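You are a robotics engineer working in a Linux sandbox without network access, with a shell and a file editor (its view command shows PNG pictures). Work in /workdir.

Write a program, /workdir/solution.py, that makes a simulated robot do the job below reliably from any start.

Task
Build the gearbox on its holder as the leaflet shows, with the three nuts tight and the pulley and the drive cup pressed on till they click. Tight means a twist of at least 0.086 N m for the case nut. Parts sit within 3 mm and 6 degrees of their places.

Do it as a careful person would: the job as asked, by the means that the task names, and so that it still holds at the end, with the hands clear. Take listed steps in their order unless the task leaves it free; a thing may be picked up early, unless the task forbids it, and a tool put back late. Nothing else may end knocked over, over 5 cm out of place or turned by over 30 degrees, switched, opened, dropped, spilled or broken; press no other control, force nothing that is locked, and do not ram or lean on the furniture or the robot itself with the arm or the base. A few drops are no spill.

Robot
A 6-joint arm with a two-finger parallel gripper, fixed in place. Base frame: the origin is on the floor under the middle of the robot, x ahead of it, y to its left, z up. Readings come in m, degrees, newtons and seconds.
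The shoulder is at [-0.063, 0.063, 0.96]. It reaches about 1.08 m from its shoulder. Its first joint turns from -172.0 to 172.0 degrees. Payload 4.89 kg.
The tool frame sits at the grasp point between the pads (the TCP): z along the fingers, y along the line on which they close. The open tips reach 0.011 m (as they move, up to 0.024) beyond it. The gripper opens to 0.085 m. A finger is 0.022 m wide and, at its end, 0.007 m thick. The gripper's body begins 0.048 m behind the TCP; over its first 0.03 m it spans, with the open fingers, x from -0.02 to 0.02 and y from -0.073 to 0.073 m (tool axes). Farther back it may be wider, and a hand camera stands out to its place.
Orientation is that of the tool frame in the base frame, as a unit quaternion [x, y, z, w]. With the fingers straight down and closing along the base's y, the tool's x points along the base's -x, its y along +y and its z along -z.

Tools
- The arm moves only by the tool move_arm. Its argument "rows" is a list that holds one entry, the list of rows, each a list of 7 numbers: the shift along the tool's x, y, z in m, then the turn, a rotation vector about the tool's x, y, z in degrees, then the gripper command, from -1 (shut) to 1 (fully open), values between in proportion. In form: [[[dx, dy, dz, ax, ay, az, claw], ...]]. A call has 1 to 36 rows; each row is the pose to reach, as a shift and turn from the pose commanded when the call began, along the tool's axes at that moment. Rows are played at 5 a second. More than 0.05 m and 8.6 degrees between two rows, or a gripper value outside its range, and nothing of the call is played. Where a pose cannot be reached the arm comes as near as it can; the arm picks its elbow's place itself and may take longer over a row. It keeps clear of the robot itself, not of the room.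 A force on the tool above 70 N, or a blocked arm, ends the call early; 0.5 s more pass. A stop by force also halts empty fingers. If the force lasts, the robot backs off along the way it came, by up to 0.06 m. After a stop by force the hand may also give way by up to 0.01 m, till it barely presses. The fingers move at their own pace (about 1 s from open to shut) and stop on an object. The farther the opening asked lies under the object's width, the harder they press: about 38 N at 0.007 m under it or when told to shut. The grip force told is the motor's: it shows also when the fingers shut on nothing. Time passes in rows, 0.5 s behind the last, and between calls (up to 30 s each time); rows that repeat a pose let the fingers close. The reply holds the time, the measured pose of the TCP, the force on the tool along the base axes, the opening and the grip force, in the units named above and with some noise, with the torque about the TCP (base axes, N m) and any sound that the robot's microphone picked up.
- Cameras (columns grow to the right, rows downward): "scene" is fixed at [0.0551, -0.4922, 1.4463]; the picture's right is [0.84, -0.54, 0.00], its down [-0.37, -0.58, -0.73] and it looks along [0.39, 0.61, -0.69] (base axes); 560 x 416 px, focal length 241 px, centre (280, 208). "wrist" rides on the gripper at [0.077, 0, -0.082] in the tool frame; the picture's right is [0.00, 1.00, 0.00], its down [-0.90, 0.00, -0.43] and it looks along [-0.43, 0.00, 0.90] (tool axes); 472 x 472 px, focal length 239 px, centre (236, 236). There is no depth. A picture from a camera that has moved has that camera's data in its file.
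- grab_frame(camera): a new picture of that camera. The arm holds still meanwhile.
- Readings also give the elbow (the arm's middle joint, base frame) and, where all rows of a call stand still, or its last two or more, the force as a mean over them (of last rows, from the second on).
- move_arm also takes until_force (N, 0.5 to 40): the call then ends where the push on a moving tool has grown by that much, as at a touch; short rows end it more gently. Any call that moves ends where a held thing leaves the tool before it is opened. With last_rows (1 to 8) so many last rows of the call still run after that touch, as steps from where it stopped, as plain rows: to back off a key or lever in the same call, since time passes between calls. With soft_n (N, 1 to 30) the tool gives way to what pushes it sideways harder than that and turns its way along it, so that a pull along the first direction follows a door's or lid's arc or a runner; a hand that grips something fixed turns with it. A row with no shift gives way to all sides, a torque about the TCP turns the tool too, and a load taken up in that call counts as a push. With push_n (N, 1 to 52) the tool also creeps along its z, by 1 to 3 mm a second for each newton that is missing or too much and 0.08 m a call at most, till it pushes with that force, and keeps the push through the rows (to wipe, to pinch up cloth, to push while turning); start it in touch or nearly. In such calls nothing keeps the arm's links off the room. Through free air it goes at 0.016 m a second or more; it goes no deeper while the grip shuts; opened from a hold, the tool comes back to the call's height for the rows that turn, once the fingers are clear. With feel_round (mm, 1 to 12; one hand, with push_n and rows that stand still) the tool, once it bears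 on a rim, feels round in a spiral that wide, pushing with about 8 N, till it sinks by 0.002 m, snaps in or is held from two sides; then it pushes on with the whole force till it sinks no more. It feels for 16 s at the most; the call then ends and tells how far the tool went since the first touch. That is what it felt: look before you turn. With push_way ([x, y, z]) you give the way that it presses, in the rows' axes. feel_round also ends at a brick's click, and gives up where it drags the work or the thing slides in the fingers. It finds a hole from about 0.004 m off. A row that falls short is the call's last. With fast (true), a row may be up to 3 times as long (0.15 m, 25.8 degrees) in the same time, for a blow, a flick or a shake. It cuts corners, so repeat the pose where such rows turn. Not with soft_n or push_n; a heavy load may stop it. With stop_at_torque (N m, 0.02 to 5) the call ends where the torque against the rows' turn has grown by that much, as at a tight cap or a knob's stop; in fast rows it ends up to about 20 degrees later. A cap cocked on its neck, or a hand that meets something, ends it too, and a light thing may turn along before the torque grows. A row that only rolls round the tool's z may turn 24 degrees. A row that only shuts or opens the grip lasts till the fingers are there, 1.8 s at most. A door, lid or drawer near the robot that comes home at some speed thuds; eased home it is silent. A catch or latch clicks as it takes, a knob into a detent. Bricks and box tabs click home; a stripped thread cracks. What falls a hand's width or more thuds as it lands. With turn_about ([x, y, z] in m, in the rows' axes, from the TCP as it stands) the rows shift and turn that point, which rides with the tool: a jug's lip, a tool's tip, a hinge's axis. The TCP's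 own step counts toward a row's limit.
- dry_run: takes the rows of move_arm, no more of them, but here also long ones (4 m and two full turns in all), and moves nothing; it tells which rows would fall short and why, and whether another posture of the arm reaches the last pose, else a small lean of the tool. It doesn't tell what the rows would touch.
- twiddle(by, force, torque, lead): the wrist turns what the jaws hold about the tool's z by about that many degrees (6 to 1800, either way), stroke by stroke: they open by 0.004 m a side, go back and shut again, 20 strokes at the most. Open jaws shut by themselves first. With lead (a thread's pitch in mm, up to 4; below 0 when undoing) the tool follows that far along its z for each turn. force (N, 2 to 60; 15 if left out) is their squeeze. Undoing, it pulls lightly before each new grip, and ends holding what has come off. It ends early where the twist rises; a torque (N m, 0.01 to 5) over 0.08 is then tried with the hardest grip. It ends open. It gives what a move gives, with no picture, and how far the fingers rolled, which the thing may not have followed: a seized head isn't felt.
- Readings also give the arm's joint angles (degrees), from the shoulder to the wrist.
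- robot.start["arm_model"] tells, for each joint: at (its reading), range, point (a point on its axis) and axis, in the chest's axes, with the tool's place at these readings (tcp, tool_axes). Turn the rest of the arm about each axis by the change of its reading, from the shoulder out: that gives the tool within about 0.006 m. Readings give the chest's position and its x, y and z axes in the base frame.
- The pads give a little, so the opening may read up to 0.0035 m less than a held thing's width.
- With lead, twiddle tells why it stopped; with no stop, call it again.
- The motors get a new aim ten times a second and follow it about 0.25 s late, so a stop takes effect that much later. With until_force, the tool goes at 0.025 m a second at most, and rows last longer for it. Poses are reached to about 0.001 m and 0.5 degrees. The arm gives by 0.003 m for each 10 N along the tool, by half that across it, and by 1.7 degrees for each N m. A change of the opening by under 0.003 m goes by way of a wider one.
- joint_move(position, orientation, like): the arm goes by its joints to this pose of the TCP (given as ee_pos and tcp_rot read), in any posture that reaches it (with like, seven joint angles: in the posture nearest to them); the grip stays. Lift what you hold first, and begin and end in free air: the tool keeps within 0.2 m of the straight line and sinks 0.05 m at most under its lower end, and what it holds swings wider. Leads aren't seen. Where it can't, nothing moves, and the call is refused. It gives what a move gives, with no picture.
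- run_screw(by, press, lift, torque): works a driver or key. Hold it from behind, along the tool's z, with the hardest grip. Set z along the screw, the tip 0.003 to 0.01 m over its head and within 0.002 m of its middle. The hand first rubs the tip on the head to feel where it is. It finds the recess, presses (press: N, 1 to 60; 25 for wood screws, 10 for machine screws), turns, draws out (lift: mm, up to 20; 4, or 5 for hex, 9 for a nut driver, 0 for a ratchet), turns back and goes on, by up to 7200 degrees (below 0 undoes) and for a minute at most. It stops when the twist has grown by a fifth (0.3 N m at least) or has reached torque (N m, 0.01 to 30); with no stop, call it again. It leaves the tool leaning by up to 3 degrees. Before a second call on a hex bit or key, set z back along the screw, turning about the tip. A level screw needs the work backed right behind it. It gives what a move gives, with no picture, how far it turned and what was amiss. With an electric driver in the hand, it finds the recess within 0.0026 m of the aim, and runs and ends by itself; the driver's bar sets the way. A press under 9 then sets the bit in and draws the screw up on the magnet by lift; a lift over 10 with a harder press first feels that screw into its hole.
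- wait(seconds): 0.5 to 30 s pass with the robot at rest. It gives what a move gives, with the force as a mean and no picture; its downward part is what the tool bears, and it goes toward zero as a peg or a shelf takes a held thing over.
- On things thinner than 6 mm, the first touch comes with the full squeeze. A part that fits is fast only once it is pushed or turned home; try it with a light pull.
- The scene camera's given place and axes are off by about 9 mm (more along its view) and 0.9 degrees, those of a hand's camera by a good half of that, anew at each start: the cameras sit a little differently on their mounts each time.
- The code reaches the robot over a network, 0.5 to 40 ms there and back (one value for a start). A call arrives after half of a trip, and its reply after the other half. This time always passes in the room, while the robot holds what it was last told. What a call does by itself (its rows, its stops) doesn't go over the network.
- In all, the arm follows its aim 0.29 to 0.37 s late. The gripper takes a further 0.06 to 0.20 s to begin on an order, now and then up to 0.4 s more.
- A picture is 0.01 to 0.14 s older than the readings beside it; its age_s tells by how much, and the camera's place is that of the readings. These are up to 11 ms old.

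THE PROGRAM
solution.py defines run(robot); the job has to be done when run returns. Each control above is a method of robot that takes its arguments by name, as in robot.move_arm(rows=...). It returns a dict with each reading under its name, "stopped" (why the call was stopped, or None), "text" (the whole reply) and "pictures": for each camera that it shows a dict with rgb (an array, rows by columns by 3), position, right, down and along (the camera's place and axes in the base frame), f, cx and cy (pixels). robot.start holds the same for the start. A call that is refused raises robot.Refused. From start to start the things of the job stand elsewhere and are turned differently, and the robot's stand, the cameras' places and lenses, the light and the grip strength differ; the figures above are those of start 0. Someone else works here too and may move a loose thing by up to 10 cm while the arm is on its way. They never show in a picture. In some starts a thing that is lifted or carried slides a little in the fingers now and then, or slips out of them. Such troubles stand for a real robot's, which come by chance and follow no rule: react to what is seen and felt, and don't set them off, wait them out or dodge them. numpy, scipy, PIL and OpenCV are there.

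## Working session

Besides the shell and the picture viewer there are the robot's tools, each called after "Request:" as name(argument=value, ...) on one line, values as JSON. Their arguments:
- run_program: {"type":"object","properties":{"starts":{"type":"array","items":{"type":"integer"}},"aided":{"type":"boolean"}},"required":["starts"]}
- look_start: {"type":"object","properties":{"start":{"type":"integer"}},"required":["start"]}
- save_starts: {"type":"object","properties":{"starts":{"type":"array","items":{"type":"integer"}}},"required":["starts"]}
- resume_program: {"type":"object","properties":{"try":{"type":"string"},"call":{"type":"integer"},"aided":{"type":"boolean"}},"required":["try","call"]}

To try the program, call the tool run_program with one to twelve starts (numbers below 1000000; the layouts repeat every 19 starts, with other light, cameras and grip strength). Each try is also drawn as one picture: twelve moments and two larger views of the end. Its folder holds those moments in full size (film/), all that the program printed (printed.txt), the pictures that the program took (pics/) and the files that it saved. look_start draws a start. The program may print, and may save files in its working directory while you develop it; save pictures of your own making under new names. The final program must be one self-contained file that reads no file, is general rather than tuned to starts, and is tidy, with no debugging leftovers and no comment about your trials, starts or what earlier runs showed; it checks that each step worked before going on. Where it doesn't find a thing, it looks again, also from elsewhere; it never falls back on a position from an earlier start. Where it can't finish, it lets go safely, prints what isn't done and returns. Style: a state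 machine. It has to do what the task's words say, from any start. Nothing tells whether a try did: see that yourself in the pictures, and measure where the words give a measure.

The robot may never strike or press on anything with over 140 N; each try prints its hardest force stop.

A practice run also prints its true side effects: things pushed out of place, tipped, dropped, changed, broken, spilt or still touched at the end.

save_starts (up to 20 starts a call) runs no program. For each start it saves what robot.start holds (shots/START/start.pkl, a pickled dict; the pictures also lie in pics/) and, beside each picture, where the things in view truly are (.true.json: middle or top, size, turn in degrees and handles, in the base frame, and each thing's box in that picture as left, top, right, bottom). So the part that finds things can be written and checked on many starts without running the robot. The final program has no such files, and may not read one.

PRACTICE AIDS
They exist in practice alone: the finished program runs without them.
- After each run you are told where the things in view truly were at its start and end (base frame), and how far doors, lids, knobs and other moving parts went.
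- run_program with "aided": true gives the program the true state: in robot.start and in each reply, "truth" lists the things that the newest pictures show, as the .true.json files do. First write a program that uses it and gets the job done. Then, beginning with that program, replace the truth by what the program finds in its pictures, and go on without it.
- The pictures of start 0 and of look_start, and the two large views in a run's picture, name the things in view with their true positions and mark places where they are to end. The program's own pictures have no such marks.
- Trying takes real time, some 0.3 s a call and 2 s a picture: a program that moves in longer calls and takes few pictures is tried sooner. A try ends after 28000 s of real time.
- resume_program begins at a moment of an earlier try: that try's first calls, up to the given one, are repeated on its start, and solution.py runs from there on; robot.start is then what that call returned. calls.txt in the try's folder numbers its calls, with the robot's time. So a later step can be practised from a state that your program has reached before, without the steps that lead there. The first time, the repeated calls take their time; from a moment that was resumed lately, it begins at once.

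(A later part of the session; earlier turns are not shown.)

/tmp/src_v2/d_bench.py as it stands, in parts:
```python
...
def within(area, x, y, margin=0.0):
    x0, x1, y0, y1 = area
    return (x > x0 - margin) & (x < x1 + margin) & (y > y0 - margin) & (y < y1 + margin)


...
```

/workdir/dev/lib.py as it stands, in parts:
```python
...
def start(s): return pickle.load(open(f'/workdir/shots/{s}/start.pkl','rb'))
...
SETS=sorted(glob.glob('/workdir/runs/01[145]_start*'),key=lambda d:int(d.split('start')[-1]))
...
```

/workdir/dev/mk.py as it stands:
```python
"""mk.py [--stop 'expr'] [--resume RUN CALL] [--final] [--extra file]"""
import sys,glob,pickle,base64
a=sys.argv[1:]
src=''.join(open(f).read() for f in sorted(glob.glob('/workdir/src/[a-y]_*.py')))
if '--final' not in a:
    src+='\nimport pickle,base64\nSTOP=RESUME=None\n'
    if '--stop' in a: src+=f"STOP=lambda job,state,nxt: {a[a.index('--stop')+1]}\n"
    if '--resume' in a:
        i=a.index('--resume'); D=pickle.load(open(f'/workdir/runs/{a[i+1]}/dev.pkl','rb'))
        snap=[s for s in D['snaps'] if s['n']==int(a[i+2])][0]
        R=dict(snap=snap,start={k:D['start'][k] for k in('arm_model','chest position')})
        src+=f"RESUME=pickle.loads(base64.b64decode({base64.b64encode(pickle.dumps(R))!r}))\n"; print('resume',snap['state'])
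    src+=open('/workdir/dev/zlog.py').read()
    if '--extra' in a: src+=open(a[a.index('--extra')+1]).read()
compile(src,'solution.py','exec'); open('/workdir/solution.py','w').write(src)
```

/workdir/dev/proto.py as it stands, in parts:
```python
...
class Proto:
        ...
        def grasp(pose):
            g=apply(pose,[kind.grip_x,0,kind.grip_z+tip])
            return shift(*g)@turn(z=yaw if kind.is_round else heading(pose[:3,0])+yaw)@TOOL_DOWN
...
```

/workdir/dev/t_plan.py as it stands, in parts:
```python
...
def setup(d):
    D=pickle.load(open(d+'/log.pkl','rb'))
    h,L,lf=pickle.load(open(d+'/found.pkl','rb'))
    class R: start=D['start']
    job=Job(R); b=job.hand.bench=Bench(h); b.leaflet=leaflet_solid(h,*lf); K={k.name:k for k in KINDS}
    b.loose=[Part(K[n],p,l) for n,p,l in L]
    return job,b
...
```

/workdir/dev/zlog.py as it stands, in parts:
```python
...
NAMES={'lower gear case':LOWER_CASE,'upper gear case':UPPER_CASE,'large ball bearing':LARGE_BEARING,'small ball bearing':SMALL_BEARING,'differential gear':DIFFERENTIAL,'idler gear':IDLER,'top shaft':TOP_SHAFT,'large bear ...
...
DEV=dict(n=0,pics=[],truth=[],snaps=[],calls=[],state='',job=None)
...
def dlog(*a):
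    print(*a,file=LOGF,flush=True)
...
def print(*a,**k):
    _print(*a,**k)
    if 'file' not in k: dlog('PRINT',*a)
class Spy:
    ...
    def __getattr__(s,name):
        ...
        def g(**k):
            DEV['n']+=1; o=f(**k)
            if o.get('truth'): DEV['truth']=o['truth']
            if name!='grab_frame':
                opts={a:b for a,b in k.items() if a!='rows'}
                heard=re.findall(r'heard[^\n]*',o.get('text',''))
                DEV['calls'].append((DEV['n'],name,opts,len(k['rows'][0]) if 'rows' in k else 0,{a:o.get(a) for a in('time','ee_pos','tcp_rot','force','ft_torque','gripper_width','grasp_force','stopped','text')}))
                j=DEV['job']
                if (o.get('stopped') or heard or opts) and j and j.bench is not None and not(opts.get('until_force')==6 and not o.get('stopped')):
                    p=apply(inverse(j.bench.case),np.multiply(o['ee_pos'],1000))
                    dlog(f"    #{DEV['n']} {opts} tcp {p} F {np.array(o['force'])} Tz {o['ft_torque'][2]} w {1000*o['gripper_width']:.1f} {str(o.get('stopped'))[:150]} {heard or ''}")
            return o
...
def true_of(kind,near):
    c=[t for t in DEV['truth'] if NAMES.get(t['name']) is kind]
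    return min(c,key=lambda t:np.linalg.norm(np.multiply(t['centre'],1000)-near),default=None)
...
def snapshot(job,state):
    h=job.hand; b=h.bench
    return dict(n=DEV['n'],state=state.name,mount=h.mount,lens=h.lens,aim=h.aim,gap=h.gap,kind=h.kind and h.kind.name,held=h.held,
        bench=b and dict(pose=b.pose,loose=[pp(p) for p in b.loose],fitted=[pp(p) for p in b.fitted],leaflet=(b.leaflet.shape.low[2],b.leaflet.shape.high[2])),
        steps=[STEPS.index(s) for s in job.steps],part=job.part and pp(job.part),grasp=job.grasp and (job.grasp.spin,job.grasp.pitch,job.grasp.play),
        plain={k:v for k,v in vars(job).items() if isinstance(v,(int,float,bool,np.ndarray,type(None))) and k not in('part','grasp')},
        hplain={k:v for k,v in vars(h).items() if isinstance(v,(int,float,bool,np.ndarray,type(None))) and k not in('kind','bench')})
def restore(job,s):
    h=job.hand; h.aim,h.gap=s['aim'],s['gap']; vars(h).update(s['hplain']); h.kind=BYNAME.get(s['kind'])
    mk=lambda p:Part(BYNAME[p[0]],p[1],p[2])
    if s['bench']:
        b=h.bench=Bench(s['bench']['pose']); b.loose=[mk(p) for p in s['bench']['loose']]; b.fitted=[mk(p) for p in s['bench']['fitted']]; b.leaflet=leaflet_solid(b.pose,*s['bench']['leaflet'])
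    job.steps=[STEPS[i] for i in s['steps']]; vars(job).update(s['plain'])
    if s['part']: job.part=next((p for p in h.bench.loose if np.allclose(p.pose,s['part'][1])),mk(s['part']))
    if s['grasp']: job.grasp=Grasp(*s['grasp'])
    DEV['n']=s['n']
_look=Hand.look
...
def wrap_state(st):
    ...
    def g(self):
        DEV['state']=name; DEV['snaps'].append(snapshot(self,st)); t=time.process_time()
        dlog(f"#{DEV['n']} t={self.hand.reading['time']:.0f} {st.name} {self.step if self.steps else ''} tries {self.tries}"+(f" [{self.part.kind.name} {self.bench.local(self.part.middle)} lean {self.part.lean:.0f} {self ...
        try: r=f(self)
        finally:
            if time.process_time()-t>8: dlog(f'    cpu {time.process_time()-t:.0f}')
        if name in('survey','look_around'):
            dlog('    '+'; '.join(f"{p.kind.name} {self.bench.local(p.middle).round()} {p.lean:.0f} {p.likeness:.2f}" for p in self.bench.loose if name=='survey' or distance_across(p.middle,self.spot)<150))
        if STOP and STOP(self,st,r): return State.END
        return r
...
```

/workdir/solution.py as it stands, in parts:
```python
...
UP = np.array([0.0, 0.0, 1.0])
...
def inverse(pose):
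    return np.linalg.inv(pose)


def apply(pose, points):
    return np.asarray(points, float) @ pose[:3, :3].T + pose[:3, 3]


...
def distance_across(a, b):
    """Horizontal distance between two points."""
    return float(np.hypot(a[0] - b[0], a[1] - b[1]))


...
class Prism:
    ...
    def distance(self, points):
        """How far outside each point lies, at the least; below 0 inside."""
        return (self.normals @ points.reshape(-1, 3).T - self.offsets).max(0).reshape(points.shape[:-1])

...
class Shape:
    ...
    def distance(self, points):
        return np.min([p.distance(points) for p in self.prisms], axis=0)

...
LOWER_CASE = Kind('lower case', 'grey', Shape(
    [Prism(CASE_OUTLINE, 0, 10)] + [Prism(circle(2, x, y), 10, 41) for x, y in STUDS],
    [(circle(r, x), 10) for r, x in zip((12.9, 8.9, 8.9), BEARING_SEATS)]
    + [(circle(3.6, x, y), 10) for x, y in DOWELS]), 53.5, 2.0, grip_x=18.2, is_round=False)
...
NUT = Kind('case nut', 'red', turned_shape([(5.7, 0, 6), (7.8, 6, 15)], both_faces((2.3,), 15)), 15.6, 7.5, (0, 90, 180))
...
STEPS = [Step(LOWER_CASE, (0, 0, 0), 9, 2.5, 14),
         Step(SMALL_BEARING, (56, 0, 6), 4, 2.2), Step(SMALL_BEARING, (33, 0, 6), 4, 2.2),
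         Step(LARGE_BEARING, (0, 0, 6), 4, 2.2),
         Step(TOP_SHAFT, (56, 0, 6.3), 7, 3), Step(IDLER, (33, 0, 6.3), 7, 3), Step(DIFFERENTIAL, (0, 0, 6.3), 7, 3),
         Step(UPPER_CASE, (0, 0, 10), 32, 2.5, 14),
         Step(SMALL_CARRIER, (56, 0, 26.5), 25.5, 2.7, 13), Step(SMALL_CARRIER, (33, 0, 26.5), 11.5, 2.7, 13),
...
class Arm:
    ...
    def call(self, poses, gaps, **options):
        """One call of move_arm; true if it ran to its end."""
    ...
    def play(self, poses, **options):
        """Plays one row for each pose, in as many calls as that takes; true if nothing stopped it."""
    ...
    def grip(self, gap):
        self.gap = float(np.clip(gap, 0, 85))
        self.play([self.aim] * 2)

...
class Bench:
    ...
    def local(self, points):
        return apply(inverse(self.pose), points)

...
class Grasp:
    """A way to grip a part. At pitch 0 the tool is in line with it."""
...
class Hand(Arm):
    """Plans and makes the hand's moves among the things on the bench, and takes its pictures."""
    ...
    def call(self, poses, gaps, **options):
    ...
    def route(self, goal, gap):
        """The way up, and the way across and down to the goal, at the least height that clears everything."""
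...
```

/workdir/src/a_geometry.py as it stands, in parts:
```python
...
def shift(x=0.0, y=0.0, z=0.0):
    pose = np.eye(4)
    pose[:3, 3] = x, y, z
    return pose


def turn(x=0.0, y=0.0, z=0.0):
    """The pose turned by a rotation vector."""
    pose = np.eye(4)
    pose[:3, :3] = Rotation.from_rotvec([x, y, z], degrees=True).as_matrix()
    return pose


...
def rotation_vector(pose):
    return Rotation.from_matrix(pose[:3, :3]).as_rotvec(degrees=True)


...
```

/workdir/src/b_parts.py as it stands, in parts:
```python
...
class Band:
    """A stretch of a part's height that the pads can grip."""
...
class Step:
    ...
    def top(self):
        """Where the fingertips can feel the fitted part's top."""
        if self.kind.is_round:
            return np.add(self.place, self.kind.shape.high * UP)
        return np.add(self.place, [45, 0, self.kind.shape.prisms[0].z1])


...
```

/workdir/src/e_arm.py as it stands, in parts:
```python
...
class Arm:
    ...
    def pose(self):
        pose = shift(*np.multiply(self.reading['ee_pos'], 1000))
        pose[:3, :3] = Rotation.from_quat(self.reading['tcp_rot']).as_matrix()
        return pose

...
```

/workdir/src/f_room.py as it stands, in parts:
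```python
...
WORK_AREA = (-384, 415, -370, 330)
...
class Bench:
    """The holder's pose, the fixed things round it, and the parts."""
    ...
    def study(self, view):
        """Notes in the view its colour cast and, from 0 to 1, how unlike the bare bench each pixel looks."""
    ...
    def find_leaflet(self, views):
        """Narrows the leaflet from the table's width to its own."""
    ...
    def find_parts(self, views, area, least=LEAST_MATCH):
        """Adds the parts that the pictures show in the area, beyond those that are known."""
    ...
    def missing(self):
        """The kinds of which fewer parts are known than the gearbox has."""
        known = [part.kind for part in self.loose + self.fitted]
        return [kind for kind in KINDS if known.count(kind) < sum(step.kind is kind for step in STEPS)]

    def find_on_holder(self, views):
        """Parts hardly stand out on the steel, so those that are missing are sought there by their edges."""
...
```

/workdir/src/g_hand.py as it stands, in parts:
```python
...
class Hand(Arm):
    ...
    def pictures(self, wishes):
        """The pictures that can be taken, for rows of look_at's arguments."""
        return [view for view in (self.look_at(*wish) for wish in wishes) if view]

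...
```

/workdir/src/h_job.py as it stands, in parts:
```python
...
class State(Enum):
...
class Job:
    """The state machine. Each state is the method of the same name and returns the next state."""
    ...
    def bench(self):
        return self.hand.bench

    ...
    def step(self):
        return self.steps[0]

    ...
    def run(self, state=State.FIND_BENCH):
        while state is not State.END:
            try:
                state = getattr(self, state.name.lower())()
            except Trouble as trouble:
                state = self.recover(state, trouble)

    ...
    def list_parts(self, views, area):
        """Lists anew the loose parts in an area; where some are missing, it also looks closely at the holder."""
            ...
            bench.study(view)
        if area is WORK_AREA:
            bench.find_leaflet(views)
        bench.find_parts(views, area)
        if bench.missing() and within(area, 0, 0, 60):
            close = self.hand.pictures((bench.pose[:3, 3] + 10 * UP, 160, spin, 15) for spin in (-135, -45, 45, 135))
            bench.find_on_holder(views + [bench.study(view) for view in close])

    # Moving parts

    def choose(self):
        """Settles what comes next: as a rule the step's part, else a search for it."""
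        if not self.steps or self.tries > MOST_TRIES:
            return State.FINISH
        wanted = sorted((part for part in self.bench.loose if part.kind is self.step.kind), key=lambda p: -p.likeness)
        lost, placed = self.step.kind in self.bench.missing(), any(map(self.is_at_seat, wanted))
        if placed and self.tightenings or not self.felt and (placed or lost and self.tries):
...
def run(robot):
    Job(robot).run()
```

```bash
cd /workdir; python - <<'E'
def sub(path, old, new, count=1):
    s=open(path).read()
    assert old in s, (path, old[:60])
    open(path,'w').write(s.replace(old,new,count))
p='dev/zlog.py'
sub(p,"grasp=job.grasp and (job.grasp.spin,job.grasp.pitch,job.grasp.play),","band=h.band and tuple(vars(h.band).values()),grasp=job.grasp and (tuple(vars(job.grasp.band).values()),job.grasp.closing,job.grasp.pitch,job.grasp.tips,job.grasp.cover,job.grasp.play),")
sub(p,"if k not in('kind','bench')","if k not in('kind','bench')") if False else None
sub(p,"and k not in('kind','bench')}","and k not in('kind','bench','band')}")
sub(p,"    if s['grasp']: job.grasp=Grasp(*s['grasp'])\n","    if s['grasp']: job.grasp=Grasp(Band(*s['grasp'][0]),*s['grasp'][1:])\n    h.band=s['band'] and Band(*s['band'])\n")
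sub(p,"{self.grasp.spin}/{self.grasp.pitch}/{self.grasp.play} aside","w{self.grasp.band.width} p{self.grasp.pitch} c{self.grasp.cover or 0:.1f} play {self.grasp.play:.0f} aside")
sub(p,'''            dlog('    '+'; '.join(f"{p.kind.name} {self.bench.local(p.middle).round()} {p.lean:.0f} {p.likeness:.2f}" for p in self.bench.loose if name=='survey' or distance_across(p.middle,self.spot)<150))
''','''            odd=[]
            for p in self.bench.loose:
                t=true_of(p.kind,p.middle); e=np.linalg.norm(np.multiply(t['centre'],1000)-p.middle) if t else 99
                if (p.kind is self.step.kind or p.lean>3 or p.likeness<.85 or 2<e<12): odd.append(f"{p.kind.name} {self.bench.local(p.middle).round()} lean {p.lean:.0f}/{t and t['tilt']} like {p.likeness:.2f} e {e:.1f}")
            dlog(f'    {len(self.bench.loose)} loose: '+'; '.join(odd)+f' missing {[k.name for k in self.bench.missing()]}')
            tr={}
            for q in DEV['pics'][-20:]:
                if q['n']>DEV['snaps'][-1]['n']:
                    for t in q['truth'] or []:
                        if NAMES.get(t['name']) is self.step.kind: tr[tuple(self.bench.local(np.multiply(t['centre'],1000)).round())]=t['tilt']
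            dlog('    TRUE',[(np.array(a),b) for a,b in tr.items()])
''')
sub(p,"if (o.get('stopped') or heard or opts) and j and j.bench is not None and not(opts.get('until_force')==6 and not o.get('stopped')):","if (o.get('stopped') or heard or 'push_n' in opts or opts.get('stop_at_torque',0)>.07) and j and j.bench is not None:")
E
cat > dev/drops.py <<'E'

# ---- dev: forced drops
P_DROP=[.25,.3,.3,.35,.55,.55,.55,.35,.35,.35,.35,.9,.9,.9,.8,.4]
P_WORK=.3
MOST_TRIES=9
_init=Job.__init__
def init(self,robot):
    _init(self,robot)
    rng=DEV['rng']=np.random.default_rng(int(np.sum(robot.start['pictures']['scene']['rgb'])) if 'scene' in robot.start['pictures'] else 0)
    keep=11+rng.integers(3); self.steps=[s for i,s in enumerate(STEPS) if s.kind is not NUT or i==keep]
    DEV['drops']={} if RESUME else {s:rng.random()<P_WORK for s,p in zip(STEPS,P_DROP) if rng.random()<p}; DEV['fails']=0
Job.__init__=init
_travel=Hand.travel
def travel(self,goal,gap=None):
    job=DEV['job']
    if self.kind and DEV['state']=='insert' and job.step in DEV['drops']:
        work=DEV['drops'].pop(job.step); rise,onward=self.route(goal,self.gap); poses=rise+onward
        far=[LOWER_CASE.shape.prisms[0].distance(apply(inverse(self.bench.case),apply(p@self.held,self.kind.shape.middle))*[1,1,0]+UP) for p in poses]
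        ks=[k for k,f in enumerate(far) if (f<8)==work] or [0]
        k=min(len(poses)-1,ks[DEV['rng'].integers(len(ks))]); poses+=[poses[-1]]*8
        dlog(f"    DROP {self.kind.name} work={work} row {k}/{len(poses)-8} at {self.bench.local(apply(poses[k]@self.held,self.kind.shape.middle))}")
        first=max(0,k-20); self.play(poses[:first]); w=self.band.width+10
        rows=poses[first:k+7]; self.call(rows,[0]*(k-first)+[w]*3+[0]*4); self.grip(0); dlog('    still held')
    return _travel(self,goal,gap)
Hand.travel=travel
_finish=Job.finish
def finish(self):
    if self.steps and self.bench.loose and DEV['fails']<1 and not self.hand.kind:
        DEV['fails']+=1; print('DEVFAIL',self.step); self.steps.pop(0); self.tries,self.surveys,self.tightenings,self.felt=0,3,0,False
        return State.CHOOSE
    return _finish(self)
Job.finish=finish
E
python dev/mk.py --extra dev/drops.py && python -m pyflakes solution.py 2>&1 | head; cat src/h_job.py | sed -n 1,130p
```

```text
python3.13: No module named pyflakes
# ---------------------------------------------------------------- the job

MOST_TRIES = 14             # troubles and extra grips for one step
NUT_SWEEP = 42.0            # how far the fingers may turn either way round a nut
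NUT_GRIP = 28.0             # N; at this grip the pads slip on a nut at about twice the twist that is asked
SEATED_TWIST, TIGHT_TWIST, MOST_TWIST = 0.06, 0.095, 0.3
# Distance, spin and pitch of the pictures that calibrate the hand camera.
HOLDER_VIEWS = ((170, -70, 0), (190, -145, -25), (180, -70, -30), (170, 0, 20), (170, 70, 0), (190, 145, -25), (190, 70, 20))
# Rows on the bench and spin of the hand, for the first survey and for the later ones.
SURVEYS = (((-230, -85, 60, 205), 0), ((-300, -160, -20, 130, 250), 30), ((-260, -120, 20, 170), -40),
           ((-200, -60, 90, 230), 70))


class State(Enum):
    FIND_BENCH = auto()
    SURVEY = auto()
    CHOOSE = auto()
    PICK = auto()
    SET_ASIDE = auto()
    INSERT = auto()
    TIGHTEN = auto()
    PRESS = auto()
    CHECK = auto()
    LOOK_AROUND = auto()
    FINISH = auto()
    END = auto()


class Job:
    """The state machine. Each state is the method of the same name and returns the next state."""

    def __init__(self, robot):
        self.robot, self.hand = robot, Hand(robot)
        self.steps = list(STEPS)
        self.doubts = []
        self.tries = self.surveys = self.tightenings = 0
        self.part = self.grasp = self.spot = None
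        self.aside = False          # whether the part that is gripped next is only to be set down elsewhere
        self.felt = False           # whether the step's place has just been felt
        self.felt_offset = 0.0      # of heights as the fingertips feel them from those that the camera sees

    @property
    def bench(self):
        return self.hand.bench

    @property
    def step(self):
        return self.steps[0]

    @property
    def seat(self):
        """Where the current step's part belongs."""
        return self.bench.case @ shift(*self.step.place)

    def run(self, state=State.FIND_BENCH):
        while state is not State.END:
            try:
                state = getattr(self, state.name.lower())()
            except Trouble as trouble:
                state = self.recover(state, trouble)

    def recover(self, state, trouble):
        print(f'{state.name.lower()}: {trouble}')
        self.tries += 1
        if state is State.FINISH:
            return State.END
        if state is State.FIND_BENCH or self.tries > MOST_TRIES + 3:
            return State.FINISH
        if self.hand.kind:
            return State.SET_ASIDE
        if isinstance(trouble, Slip):
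            back = self.spot - trouble.place
            self.spot = trouble.place + unit(back) * min(100, np.linalg.norm(back) / 2)
            over_seat = distance_across(trouble.place, self.seat[:3, 3]) < 25 and state is not State.SET_ASIDE
            return State.CHECK if over_seat else State.LOOK_AROUND
        self.spot = self.spot if trouble.place is None else trouble.place
        return State.SURVEY if self.spot is None else State.LOOK_AROUND

    # Finding things

    def find_bench(self):
        """Finds the holder, first in the scene picture, and calibrates the hand camera on it."""
        hand = self.hand
        scene = [View(self.robot.start['pictures']['scene'])]
        pose, _ = match_bench(scene, shift(z=USUAL_HOLDER_TOP), 1100, np.arange(0, 360, 4), 20)
        pose, _ = match_bench(scene, pose, 50, np.arange(-4, 4.1), 8)
        for spin in (0, 60, -60):
            hand.bench = Bench(pose)
            pose, _ = match_bench(hand.pictures([(pose[:3, 3], 330, spin)]), pose, 48, np.arange(-4, 4.1), 4)
            hand.bench = Bench(pose)
            views = hand.pictures((pose[:3, 3], *attitude) for attitude in HOLDER_VIEWS)
            mount, pose = calibrate([(view, holder_rim) for view in views], hand.mount, pose, (28, 14, 6, 3), 0.02)
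            sightings = [(view, marks) for view in views for marks in (scribed_line, mat_grid)]
            mount, pose = calibrate(sightings, mount, pose, (5, 3, 2, 1.5), 0.5)
            if share_in_place(views, pose, scribed_line) > 0.5 and share_in_place(views, pose, mat_grid) > 0.6:
                hand.mount, hand.bench = mount, Bench(pose)
                return State.SURVEY
        raise Trouble('the holder was not found')

    def survey(self):
        """Looks over the whole bench, each time from other places."""
        if self.surveys == len(SURVEYS):
            return State.FINISH
        rows, spin = SURVEYS[self.surveys]
        self.surveys += 1
        self.felt = False
        targets = [[x, y, -8] for k, y in enumerate(rows) for x in (-290, -95, 95, 290)[::(-1) ** k]]
        views = self.hand.pictures((target, 230, spin) for target in apply(self.bench.pose, targets))
        self.list_parts(views, WORK_AREA)
        return State.CHOOSE

    def look_around(self):
        """Looks afresh at what lies round a spot."""
        x, y, _ = self.bench.local(self.spot)
        targets = [[x + dx, y + dy, -8] for dx, dy in ((-60, -60), (60, -60), (0, 0), (60, 60), (-60, 60))]
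        views = self.hand.pictures((target, 200) for target in apply(self.bench.pose, targets))
        x0, x1, y0, y1 = WORK_AREA
        self.list_parts(views, (max(x - 140, x0), min(x + 140, x1), max(y - 140, y0), min(y + 140, y1)))
        return State.CHOOSE

    def list_parts(self, views, area):
        """Lists anew the loose parts in an area; where some are missing, it also looks closely at the holder."""
        bench = self.bench
        bench.loose = [part for part in bench.loose if not within(area, *bench.local(part.middle)[:2], -15)]
        for view in views:
            bench.study(view)
        if area is WORK_AREA:
            bench.find_leaflet(views)
        bench.find_parts(views, area)
```

```bash
cd /workdir; python - <<'E'
def sub(path, old, new, count=1):
    s=open(path).read()
    assert old in s, (path, old[:60])
    open(path,'w').write(s.replace(old,new,count))
def between(path,a,b,new):
    s=open(path).read(); i=s.index(a); j=s.index(b,i)
    open(path,'w').write(s[:i]+new+s[j:])
between('src/h_job.py',"    def list_parts","    # Moving parts",'''    def list_parts(self, views, area):
        """Lists anew the loose parts in an area. If the holder is in it, that gets close pictures too."""
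        bench, has_holder = self.bench, within(area, 0, 0, 60)
        if has_holder:
            views += self.hand.pictures((bench.pose[:3, 3] + 10 * UP, 160, spin, 15) for spin in (-135, -45, 45, 135))
        bench.loose = [part for part in bench.loose if not within(area, *bench.local(part.middle)[:2], -15)]
        for view in views:
            bench.study(view)
        if area is WORK_AREA:
            bench.find_leaflet(views)
        bench.find_parts(views, area)
        if has_holder:
            bench.find_on_holder(views)

''')
E
cat > dev/t_fake.py <<'E'
"""Dry run of the state machine on a kinematic stand-in, pictures stubbed."""
import sys
args=sys.argv[1:]; __name__='x'
exec(open('/workdir/dev/t_plan.py').read())
job,b=setup(SETS[int(args[0])]); h=job.hand
class Fake:
    class Refused(Exception): pass
    def __init__(s): s.T=h.pose; s.n=0; s.rows=0; s.k=0
    def move_arm(s,rows,**o):
        rows=np.array(rows[0]); assert 1<=len(rows)<=36,len(rows); s.n+=1; s.rows+=len(rows); prev=np.eye(4); stop=None
        for r in rows:
            P=shift(*(1000*r[:3]))@turn(*r[3:6]); d=inverse(prev)@P; v=rotation_vector(d); prev=P
            roll=np.linalg.norm(d[:3,3])<.05 and np.hypot(*v[:2])<.05
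            assert np.linalg.norm(d[:3,3])<50 and np.linalg.norm(v)<(24 if roll else 8.6) and -1<=r[6]<=1,(d[:3,3],v,r[6])
        s.T=s.T@P; w=(r[6]+1)*42.5; f=sys._getframe(); names=[]
        while f: names.append(f.f_code.co_name); f=f.f_back
        if 'pick' in names or h.kind: w=max(w,job.grasp.band.width)
        if 'until_force' in o and 'insert' in names: s.T=shift(z=4)@s.T; stop='x'
        if 'until_force' in o and 'feel' in names and (s.T[2,3]<job.bench.top+job.step.top[2]+25): s.T=shift(z=5)@s.T; stop='x'
        if 'until_force' in o and 'set_aside' in names: s.T=shift(z=6)@s.T; stop='x'
        if o.get('stop_at_torque',1)<.1:
            s.k+=1
            if s.k%5 in(3,4): stop='the torque grew by'; s.T=s.T@turn(.3,0,-17)@shift(.3)
        return dict(ee_pos=s.T[:3,3]/1000,tcp_rot=Rotation.from_matrix(s.T[:3,:3]).as_quat(),gripper_width=w/1000,stopped=stop,grasp_force=37,text='snap')
h.robot=F=Fake(); Hand.look=lambda s:None; Bench.study=lambda s,v:v; Hand.look_at_held=lambda s:None; Job.confirm=lambda s,v:None
Job.look_around=lambda s:State.CHOOSE
job.surveys=1; t=time.time(); job.run(State.CHOOSE); print(F.n,'calls',F.rows,'rows',round(time.time()-t),'s')
E
python dev/t_fake.py 2 & python dev/t_fake.py 5; wait;  python dev/t_fake.py 13 & python dev/t_fake.py 3; wait
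```

```text
The gearbox is built.
367 calls 3016 rows 17 s
The gearbox is built.
353 calls 3051 rows 18 s
The gearbox is built.
341 calls 2961 rows 12 s
The gearbox is built.
357 calls 3061 rows 13 s
```

```bash
cd /workdir; python dev/mk.py --extra dev/drops.py
```

```text
(no output)
```

Request:
run_program(starts=[38,39,40,41,43,45,47,48,51,52,55,56], aided=true)

```text
start 38: the program ran to its end; ended at 1800 s after 833 calls; force stops 0; side effects: none; picture: runs/019_start38/film.png
truly, at the start (base frame, m): lower gear case middle [0.551, 0.576, 0.762], turned -7.0 degrees; upper gear case middle [0.454, 0.082, 0.752], turned 157.0 degrees; large ball bearing middle [0.419, 0.307, 0.743], turned 112.0 degrees; differential gear middle [0.727, 0.533, 0.765], turned 99.0 degrees; large bearing carrier middle [0.504, 0.327, 0.748], turned -11.0 degrees; idler gear middle [0.612, 0.2, 0.758], turned -97.0 degrees; small bearing carrier middle [0.585, 0.032, 0.748], turned -143.0 degrees; small ball bearing middle [0.665, 0.289, 0.745], turned -96.0 degrees; top shaft middle [0.7, 0.33, 0.765], turned 70.0 degrees; small bearing carrier middle [0.485, 0.189, 0.748], turned -20.0 degrees; case nut middle [0.685, 0.233, 0.75], turned 16.0 degrees; case nut middle [0.745, 0.216, 0.75], turned 55.0 degrees; belt pulley middle [0.592, 0.11, 0.748], turned 20.0 degrees; drive cup middle [0.695, 0.084, 0.755], turned 40.0 degrees; stripped gear middle [0.598, -0.145, 0.759], turned -90.0 degrees; foam wheel middle [0.583, -0.31, 0.826], turned -90.0 degrees
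truly, at the end (base frame, m): lower gear case middle [0.583, 0.304, 0.77], turned -90.0 degrees; upper gear case middle [0.583, 0.304, 0.771], turned -90.0 degrees; large bearing carrier middle [0.583, 0.336, 0.783], turned 58.0 degrees; small bearing carrier middle [0.583, 0.303, 0.783], turned 122.0 degrees; small bearing carrier middle [0.583, 0.28, 0.783], turned 78.0 degrees; case nut middle [0.583, 0.254, 0.789], turned 95.0 degrees; case nut middle [0.58, 0.447, 0.75], turned 145.0 degrees; belt pulley middle [0.583, 0.279, 0.796], turned 104.0 degrees; drive cup middle [0.583, 0.336, 0.803], turned -92.0 degrees; leaflet middle [0.895, 0.303, 0.873], turned -90.0 degrees
insert: the large bearing slipped out of the fingers
insert: the idler gear slipped out of the fingers
insert: the differential gear slipped out of the fingers
insert: the small carrier slipped out of the fingers
insert: the small carrier slipped out of the fingers
insert: the case nut slipped out of the fingers
check: the case nut does not sit in its place
insert: the drive cup slipped out of the fingers
check: the drive cup does not sit in its place
insert: the belt pulley slipped out of the fingers
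The gearbox is built.

start 39: the simulator could not run this start; take another

start 40: the program ran to its end; ended at 1035 s after 401 calls; force stops 0; side effects: none; picture: runs/019_start40/film.png
truly, at the start (base frame, m): lower gear case middle [0.237, -0.546, 0.762], turned -39.0 degrees; upper gear case middle [0.47, -0.861, 0.753], turned -30.0 degrees; large ball bearing middle [0.468, -0.773, 0.745], turned -79.0 degrees; differential gear middle [0.446, -0.441, 0.764], turned 50.0 degrees; large bearing carrier middle [0.208, -0.651, 0.746], turned 15.0 degrees; small ball bearing middle [0.364, -0.535, 0.745], turned -112.0 degrees; idler gear middle [0.39, -0.461, 0.758], turned -8.0 degrees; small bearing carrier middle [0.518, -0.671, 0.748], turned 154.0 degrees; small ball bearing middle [0.537, -0.608, 0.745], turned 126.0 degrees; top shaft middle [0.474, -0.648, 0.765], turned 5.0 degrees; small bearing carrier middle [0.36, -0.823, 0.748], turned 157.0 degrees; case nut middle [0.473, -0.341, 0.748], turned -44.0 degrees; case nut middle [0.397, -0.96, 0.75], turned -130.0 degrees; belt pulley middle [0.291, -0.898, 0.748], turned -174.0 degrees; drive cup middle [0.215, -0.714, 0.753], turned 157.0 degrees; thumb nut middle [0.341, -0.244, 0.75], turned -90.0 degrees
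truly, at the end (base frame, m): lower gear case middle [0.312, -0.671, 0.762], turned -98.0 degrees; upper gear case middle [0.47, -0.861, 0.753], turned -30.0 degrees; large ball bearing middle [0.468, -0.773, 0.745], turned -79.0 degrees; differential gear middle [0.446, -0.441, 0.764], turned 50.0 degrees; large bearing carrier middle [0.208, -0.651, 0.746], turned 15.0 degrees; small ball bearing middle [0.384, -0.721, 0.753], turned -124.0 degrees; idler gear middle [0.39, -0.461, 0.758], turned -8.0 degrees; small bearing carrier middle [0.518, -0.671, 0.748], turned 154.0 degrees; small ball bearing middle [0.383, -0.72, 0.76], turned 57.0 degrees; top shaft middle [0.474, -0.648, 0.765], turned 5.0 degrees; small bearing carrier middle [0.36, -0.823, 0.748], turned 157.0 degrees; case nut middle [0.471, -0.719, 0.75], turned 125.0 degrees; case nut middle [0.397, -0.96, 0.75], turned -130.0 degrees; belt pulley middle [0.291, -0.898, 0.748], turned -174.0 degrees; drive cup middle [0.215, -0.714, 0.753], turned 157.0 degrees; leaflet middle [0.7, -0.699, 0.873], turned -89.0 degrees
insert: the lower case slipped out of the fingers
check: the small bearing does not sit in its place
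check: the small bearing does not sit in its place
check: the small bearing does not sit in its place
check: the small bearing does not sit in its place
check: the small bearing does not sit in its place
DEVFAIL small bearing at 56, 0 mm
Not done: small bearing at 33, 0 mm
Not done: large bearing at 0, 0 mm
Not done: top shaft at 56, 0 mm
Not done: idler gear at 33, 0 mm
Not done: differential gear at 0, 0 mm
Not done: upper case at 0, 0 mm
Not done: small carrier at 56, 0 mm
Not done: small carrier at 33, 0 mm
Not done: large carrier at 0, 0 mm
Not done: case nut at 82, 0 mm
Not done: drive cup at 0, 0 mm
Not done: belt pulley at 56, 0 mm

start 41: the simulator could not run this start; take another

start 43: the simulator could not run this start; take another

start 45: the program ran to its end; ended at 2009 s after 977 calls; force stops 0; side effects: none; picture: runs/019_start45/film.png
truly, at the start (base frame, m): lower gear case middle [0.556, -0.471, 0.763], turned -136.0 degrees; upper gear case middle [0.214, -0.948, 0.753], turned -143.0 degrees; large ball bearing middle [0.228, -0.741, 0.745], turned -55.0 degrees; differential gear middle [0.442, -0.734, 0.765], turned 153.0 degrees; large bearing carrier middle [0.371, -0.573, 0.748], turned 14.0 degrees; idler gear middle [0.6, -0.688, 0.758], turned 106.0 degrees; small bearing carrier middle [0.373, -0.783, 0.748], turned 104.0 degrees; top shaft middle [0.331, -0.601, 0.765], turned 41.0 degrees; small bearing carrier middle [0.208, -0.575, 0.746], turned -114.0 degrees; case nut middle [0.372, -0.411, 0.748], turned -143.0 degrees; case nut middle [0.315, -0.494, 0.748], turned 148.0 degrees; case nut middle [0.446, -0.489, 0.75], turned 56.0 degrees; belt pulley middle [0.339, -0.832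, 0.748], turned 172.0 degrees; drive cup middle [0.278, -0.846, 0.755], turned -78.0 degrees; pod plate middle [0.603, -0.292, 0.755], turned -135.0 degrees; brushless motor middle [0.673, -0.217, 0.762], turned -135.0 degrees
truly, at the end (base frame, m): lower gear case middle [0.344, -0.693, 0.77], turned -135.0 degrees; upper gear case middle [0.344, -0.693, 0.771], turned -135.0 degrees; large bearing carrier middle [0.367, -0.67, 0.783], turned -51.0 degrees; small bearing carrier middle [0.327, -0.71, 0.783], turned 33.0 degrees; small bearing carrier middle [0.344, -0.693, 0.783], turned -169.0 degrees; case nut middle [0.372, -0.411, 0.748], turned -143.0 degrees; case nut middle [0.309, -0.728, 0.789], turned 46.0 degrees; case nut middle [0.446, -0.489, 0.75], turned 56.0 degrees; belt pulley middle [0.327, -0.71, 0.796], turned 116.0 degrees; drive cup middle [0.367, -0.67, 0.803], turned 80.0 degrees; leaflet middle [0.554, -0.928, 0.873], turned -135.0 degrees
insert: the small bearing slipped out of the fingers
insert: the large bearing slipped out of the fingers
check: the large bearing does not sit in its place
insert: the top shaft slipped out of the fingers
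insert: the idler gear slipped out of the fingers
insert: the upper case slipped out of the fingers
insert: the small carrier slipped out of the fingers
check: the small carrier does not sit in its place
insert: the small carrier slipped out of the fingers
check: the small carrier does not sit in its place
insert: the drive cup slipped out of the fingers
check: the drive cup does not sit in its place
insert: the belt pulley slipped out of the fingers
check: the belt pulley does not sit in its place
The gearbox is built.

start 47: the program ran to its end; ended at 1921 s after 890 calls; force stops 0; side effects: none; picture: runs/019_start47/film.png
truly, at the start (base frame, m): lower gear case middle [0.4, 0.386, 0.76], turned -106.0 degrees; upper gear case middle [0.612, 0.177, 0.753], turned 14.0 degrees; large ball bearing middle [0.772, 0.439, 0.745], turned 97.0 degrees; differential gear middle [0.694, 0.609, 0.764], turned -176.0 degrees; large bearing carrier middle [0.495, 0.346, 0.746], turned -57.0 degrees; small ball bearing middle [0.727, 0.198, 0.745], turned -152.0 degrees; idler gear middle [0.756, 0.33, 0.758], turned -107.0 degrees; small bearing carrier middle [0.647, 0.501, 0.748], turned -114.0 degrees; top shaft middle [0.793, 0.516, 0.765], turned -171.0 degrees; small bearing carrier middle [0.628, 0.096, 0.748], turned 91.0 degrees; case nut middle [0.493, 0.608, 0.748], turned 73.0 degrees; belt pulley middle [0.749, 0.269, 0.748], turned -176.0 degrees; drive cup middle [0.485, 0.269, 0.753], turned -133.0 degrees
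truly, at the end (base frame, m): lower gear case middle [0.633, 0.354, 0.77], turned -90.0 degrees; upper gear case middle [0.633, 0.354, 0.771], turned -90.0 degrees; differential gear middle [0.633, 0.386, 0.779], turned -33.0 degrees; large bearing carrier middle [0.633, 0.386, 0.783], turned 102.0 degrees; small bearing carrier middle [0.633, 0.353, 0.783], turned -56.0 degrees; small bearing carrier middle [0.633, 0.33, 0.783], turned -166.0 degrees; case nut middle [0.714, 0.233, 0.75], turned 159.0 degrees; case nut middle [0.653, 0.368, 0.789], turned -35.0 degrees; case nut middle [0.708, 0.382, 0.75], turned 157.0 degrees; belt pulley middle [0.632, 0.33, 0.796], turned -102.0 degrees; drive cup middle [0.555, 0.261, 0.755], turned -77.0 degrees; leaflet middle [0.944, 0.311, 0.873], turned -90.0 degrees
insert: the differential gear slipped out of the fingers
check: the differential gear does not sit in its place
insert: the large carrier slipped out of the fingers
check: the large carrier does not sit in its place
insert: the case nut slipped out of the fingers
check: the case nut does not sit in its place
insert: the drive cup slipped out of the fingers
check: the drive cup does not sit in its place
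insert: the drive cup does not go in
insert: the drive cup does not go in
insert: the drive cup does not go in
insert: the drive cup does not go in
DEVFAIL drive cup at 0, 0 mm
insert: the belt pulley slipped out of the fingers
The gearbox is built.

start 48: the simulator could not run this start; take another

start 51: the simulator could not run this start; take another

start 52: the simulator could not run this start; take another

start 55: the simulator could not run this start; take another

start 56: the simulator could not run this start; take another
```

```bash
cd /workdir; ls -d runs/019*; ls runs/019_start38; free -g | head -2; for s in 38 45 47 40; do tail -1 runs/019_start$s/dev.txt; done; grep -h -A3 "DROP\|TRUE" runs/019_start38/dev.txt | grep "DROP\|TRUE\|loose:\|PICK" | cut -c1-220
```

```text
runs/019_start38
runs/019_start39
runs/019_start40
runs/019_start41
runs/019_start43
runs/019_start45
runs/019_start47
runs/019_start48
runs/019_start51
runs/019_start52
runs/019_start55
runs/019_start56
calls.txt
dev.pkl
dev.txt
film
film.png
pics
printed.txt
solution.py
               total        used        free      shared  buff/cache   available
Mem:               3           0           3           0           0           3
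calls 833 time 1800.4 cpu 208.722292671
calls 977 time 2008.7 cpu 218.545764944
calls 890 time 1921.3 cpu 188.35639392
calls 401 time 1034.9 cpu 437.637847457
    TRUE [(array([-266.,  -31.,   12.]), 0)]
#56 t=101 PICK lower case at 0, 0 mm tries 0 [lower case [-266.   -30.8   12.3] lean 0 w53.5 p0 c0.0 play 14 aside False]
    DROP large bearing work=True row 12/16 at [-26.3   0.   53.4]
    DROP idler gear work=False row 4/20 at [102.1  25.2  77.5]
    TRUE [(array([110.,  29.,   8.]), 0)]
#256 t=478 PICK idler gear at 33, 0 mm tries 1 [idler gear [110.7  29.1   7.5] lean 0 w7.0 p0 c0.0 play 14 aside False]
    DROP differential gear work=False row 2/15 at [-222.7  144.1   72.5]
    10 loose: differential gear [-224.  146.   15.] lean 0/0 like 0.90 e 0.8 missing []
    TRUE [(array([-223.,  146.,   15.]), 0)]
#317 t=620 PICK differential gear at 0, 0 mm tries 1 [differential gear [-223.6  145.8   14.5] lean 0 w10 p0 c0.0 play 14 aside False]
    DROP small carrier work=False row 0/14 at [121.8 -97.6  32.8]
    TRUE [(array([122., -97.,  -2.]), 0), (array([278.,   1.,  -2.]), 0)]
#398 t=810 PICK small carrier at 56, 0 mm tries 1 [small carrier [122.  -97.7  -2. ] lean 0 w20.4 p0 c0.0 play 14 aside False]
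    DROP small carrier work=False row 2/20 at [276.3   0.8  68. ]
    TRUE [(array([307.,   2.,  -3.]), 173), (array([29.,  1., 33.]), 0)]
#458 t=937 PICK small carrier at 33, 0 mm tries 1 [small carrier [307.1   1.6  -2. ] lean 180 w20.4 p-135 c3.6 play 14 aside True]
    DROP case nut work=False row 7/15 at [68.7 60.1 58.8]
    TRUE [(array([70., 64.,  0.]), 0), (array([-137.,   -2.,    0.]), 0), (array([ 95., 162.,   0.]), 0)]
#621 t=1270 PICK case nut at 82, 0 mm tries 2 [case nut [69.9 63.5 -0.5] lean 0 w15.6 p0 c0.0 play 14 aside False]
    DROP drive cup work=True row 12/15 at [15.8 18.8 75.1]
    TRUE [(array([-13.,  58.,   1.]), 90)]
#713 t=1534 PICK drive cup at 0, 0 mm tries 2 [drive cup [-12.7  58.9   0.4] lean 90 w17.5 p60 c11.1 play 14 aside True]
    DROP belt pulley work=False row 0/15 at [199.9   7.4  33.7]
    3 loose: belt pulley [201.   8.  -2.] lean 0/0 like 1.14 e 0.4 missing []
    TRUE [(array([201.,   7.,  -2.]), 0)]
#792 t=1718 PICK belt pulley at 56, 0 mm tries 1 [belt pulley [201.2   7.8  -1.6] lean 0 w24 p0 c0.0 play 14 aside False]
```

```bash
cd /workdir; for s in 39 41 43 48 51 52 55 56; do echo == $s; ls runs/019_start$s; tail -3 runs/019_start$s/dev.txt 2>/dev/null| cut -c1-200; tail -2 runs/019_start$s/calls.txt 2>/dev/null; done; cat /sys/fs/cgroup/memory.max /sys/fs/cgroup/memory.peak /sys/fs/cgroup/memory.events 2>/dev/null; dmesg 2>/dev/null | tail -5; df -h /workdir | tail -1; du -sh runs; ls -la --time-style=full-iso runs/019_start39 runs/019_start38 | head -30
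```

```text
== 39
dev.txt
pics
printed.txt
solution.py
#0 t=0 FIND_BENCH lower case at 0, 0 mm tries 0
#16 t=33 SURVEY lower case at 0, 0 mm tries 0
== 41
dev.txt
pics
printed.txt
solution.py
#0 t=0 FIND_BENCH lower case at 0, 0 mm tries 0
#16 t=35 SURVEY lower case at 0, 0 mm tries 0
== 43
dev.txt
pics
printed.txt
solution.py
#0 t=0 FIND_BENCH lower case at 0, 0 mm tries 0
#16 t=34 SURVEY lower case at 0, 0 mm tries 0
== 48
dev.txt
pics
printed.txt
solution.py
#0 t=0 FIND_BENCH lower case at 0, 0 mm tries 0
#16 t=33 SURVEY lower case at 0, 0 mm tries 0
== 51
dev.txt
pics
printed.txt
solution.py
#0 t=0 FIND_BENCH lower case at 0, 0 mm tries 0
#16 t=35 SURVEY lower case at 0, 0 mm tries 0
== 52
dev.txt
pics
printed.txt
solution.py
#0 t=0 FIND_BENCH lower case at 0, 0 mm tries 0
#16 t=34 SURVEY lower case at 0, 0 mm tries 0
== 55
dev.txt
pics
printed.txt
solution.py
#0 t=0 FIND_BENCH lower case at 0, 0 mm tries 0
#16 t=35 SURVEY lower case at 0, 0 mm tries 0
== 56
dev.txt
pics
printed.txt
solution.py
#0 t=0 FIND_BENCH lower case at 0, 0 mm tries 0
#16 t=33 SURVEY lower case at 0, 0 mm tries 0
/dev/vda        252G  3.2G   78G   4% /
1.8G	runs
runs/019_start38:
total 2532
drwxr-xr-x  4 agent agent    4096 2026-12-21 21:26:53.052730616 +0000 .
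drwxr-xr-x 68 agent agent    4096 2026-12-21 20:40:35.476730616 +0000 ..
-rw-r--r--  1 agent agent   17978 1970-01-01 00:00:00.000000000 +0000 calls.txt
-rw-r--r--  1 agent agent  973533 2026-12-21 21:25:53.848730616 +0000 dev.pkl
-rw-r--r--  1 agent agent   22815 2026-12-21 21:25:53.832730616 +0000 dev.txt
drwxr-xr-x  2 agent agent    4096 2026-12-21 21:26:52.856730616 +0000 film
-rw-r--r--  1 agent agent 1442790 1970-01-01 00:00:00.000000000 +0000 film.png
drwxr-xr-x  2 agent agent   12288 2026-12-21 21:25:21.324730616 +0000 pics
-rw-r--r--  1 agent agent     529 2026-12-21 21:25:50.188730616 +0000 printed.txt
-rw-r--r--  1 agent agent   92470 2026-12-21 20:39:23.352344834 +0000 solution.py

runs/019_start39:
total 112
drwxr-xr-x  4 agent agent  4096 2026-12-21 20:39:25.040730616 +0000 .
drwxr-xr-x 68 agent agent  4096 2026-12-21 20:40:35.476730616 +0000 ..
drwxr-xr-x  2 agent agent  4096 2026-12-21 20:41:29.420730616 +0000 .link
-rw-r--r--  1 agent agent    94 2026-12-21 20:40:08.897459558 +0000 dev.txt
drwxr-xr-x  2 agent agent  4096 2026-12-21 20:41:29.409227384 +0000 pics
-rw-r--r--  1 agent agent     0 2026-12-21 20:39:23.481614179 +0000 printed.txt
-rw-r--r--  1 agent agent 92470 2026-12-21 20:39:22.982284092 +0000 solution.py
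```

```bash
cd /workdir; ls; wc -l src/*.py; free -m; nproc; ls runs | tail -30
```

```text
dev
pics
runs
shots
solution.py
src
start0
  229 src/a_geometry.py
  146 src/b_parts.py
  196 src/c_vision.py
  129 src/d_bench.py
  136 src/e_arm.py
  224 src/f_room.py
  324 src/g_hand.py
  333 src/h_job.py
 1717 total
               total        used        free      shared  buff/cache   available
Mem:            3987         375        3632          13         207        3611
Swap:              0           0           0
2
016_start0
016_start3
017_start0
017_start1
017_start11
017_start13
017_start16
017_start18
017_start2
017_start3
017_start4
017_start5
017_start7
017_start9
018_start1
018_start11
018_start13
018_start7
019_start38
019_start39
019_start40
019_start41
019_start43
019_start45
019_start47
019_start48
019_start51
019_start52
019_start55
019_start56
```

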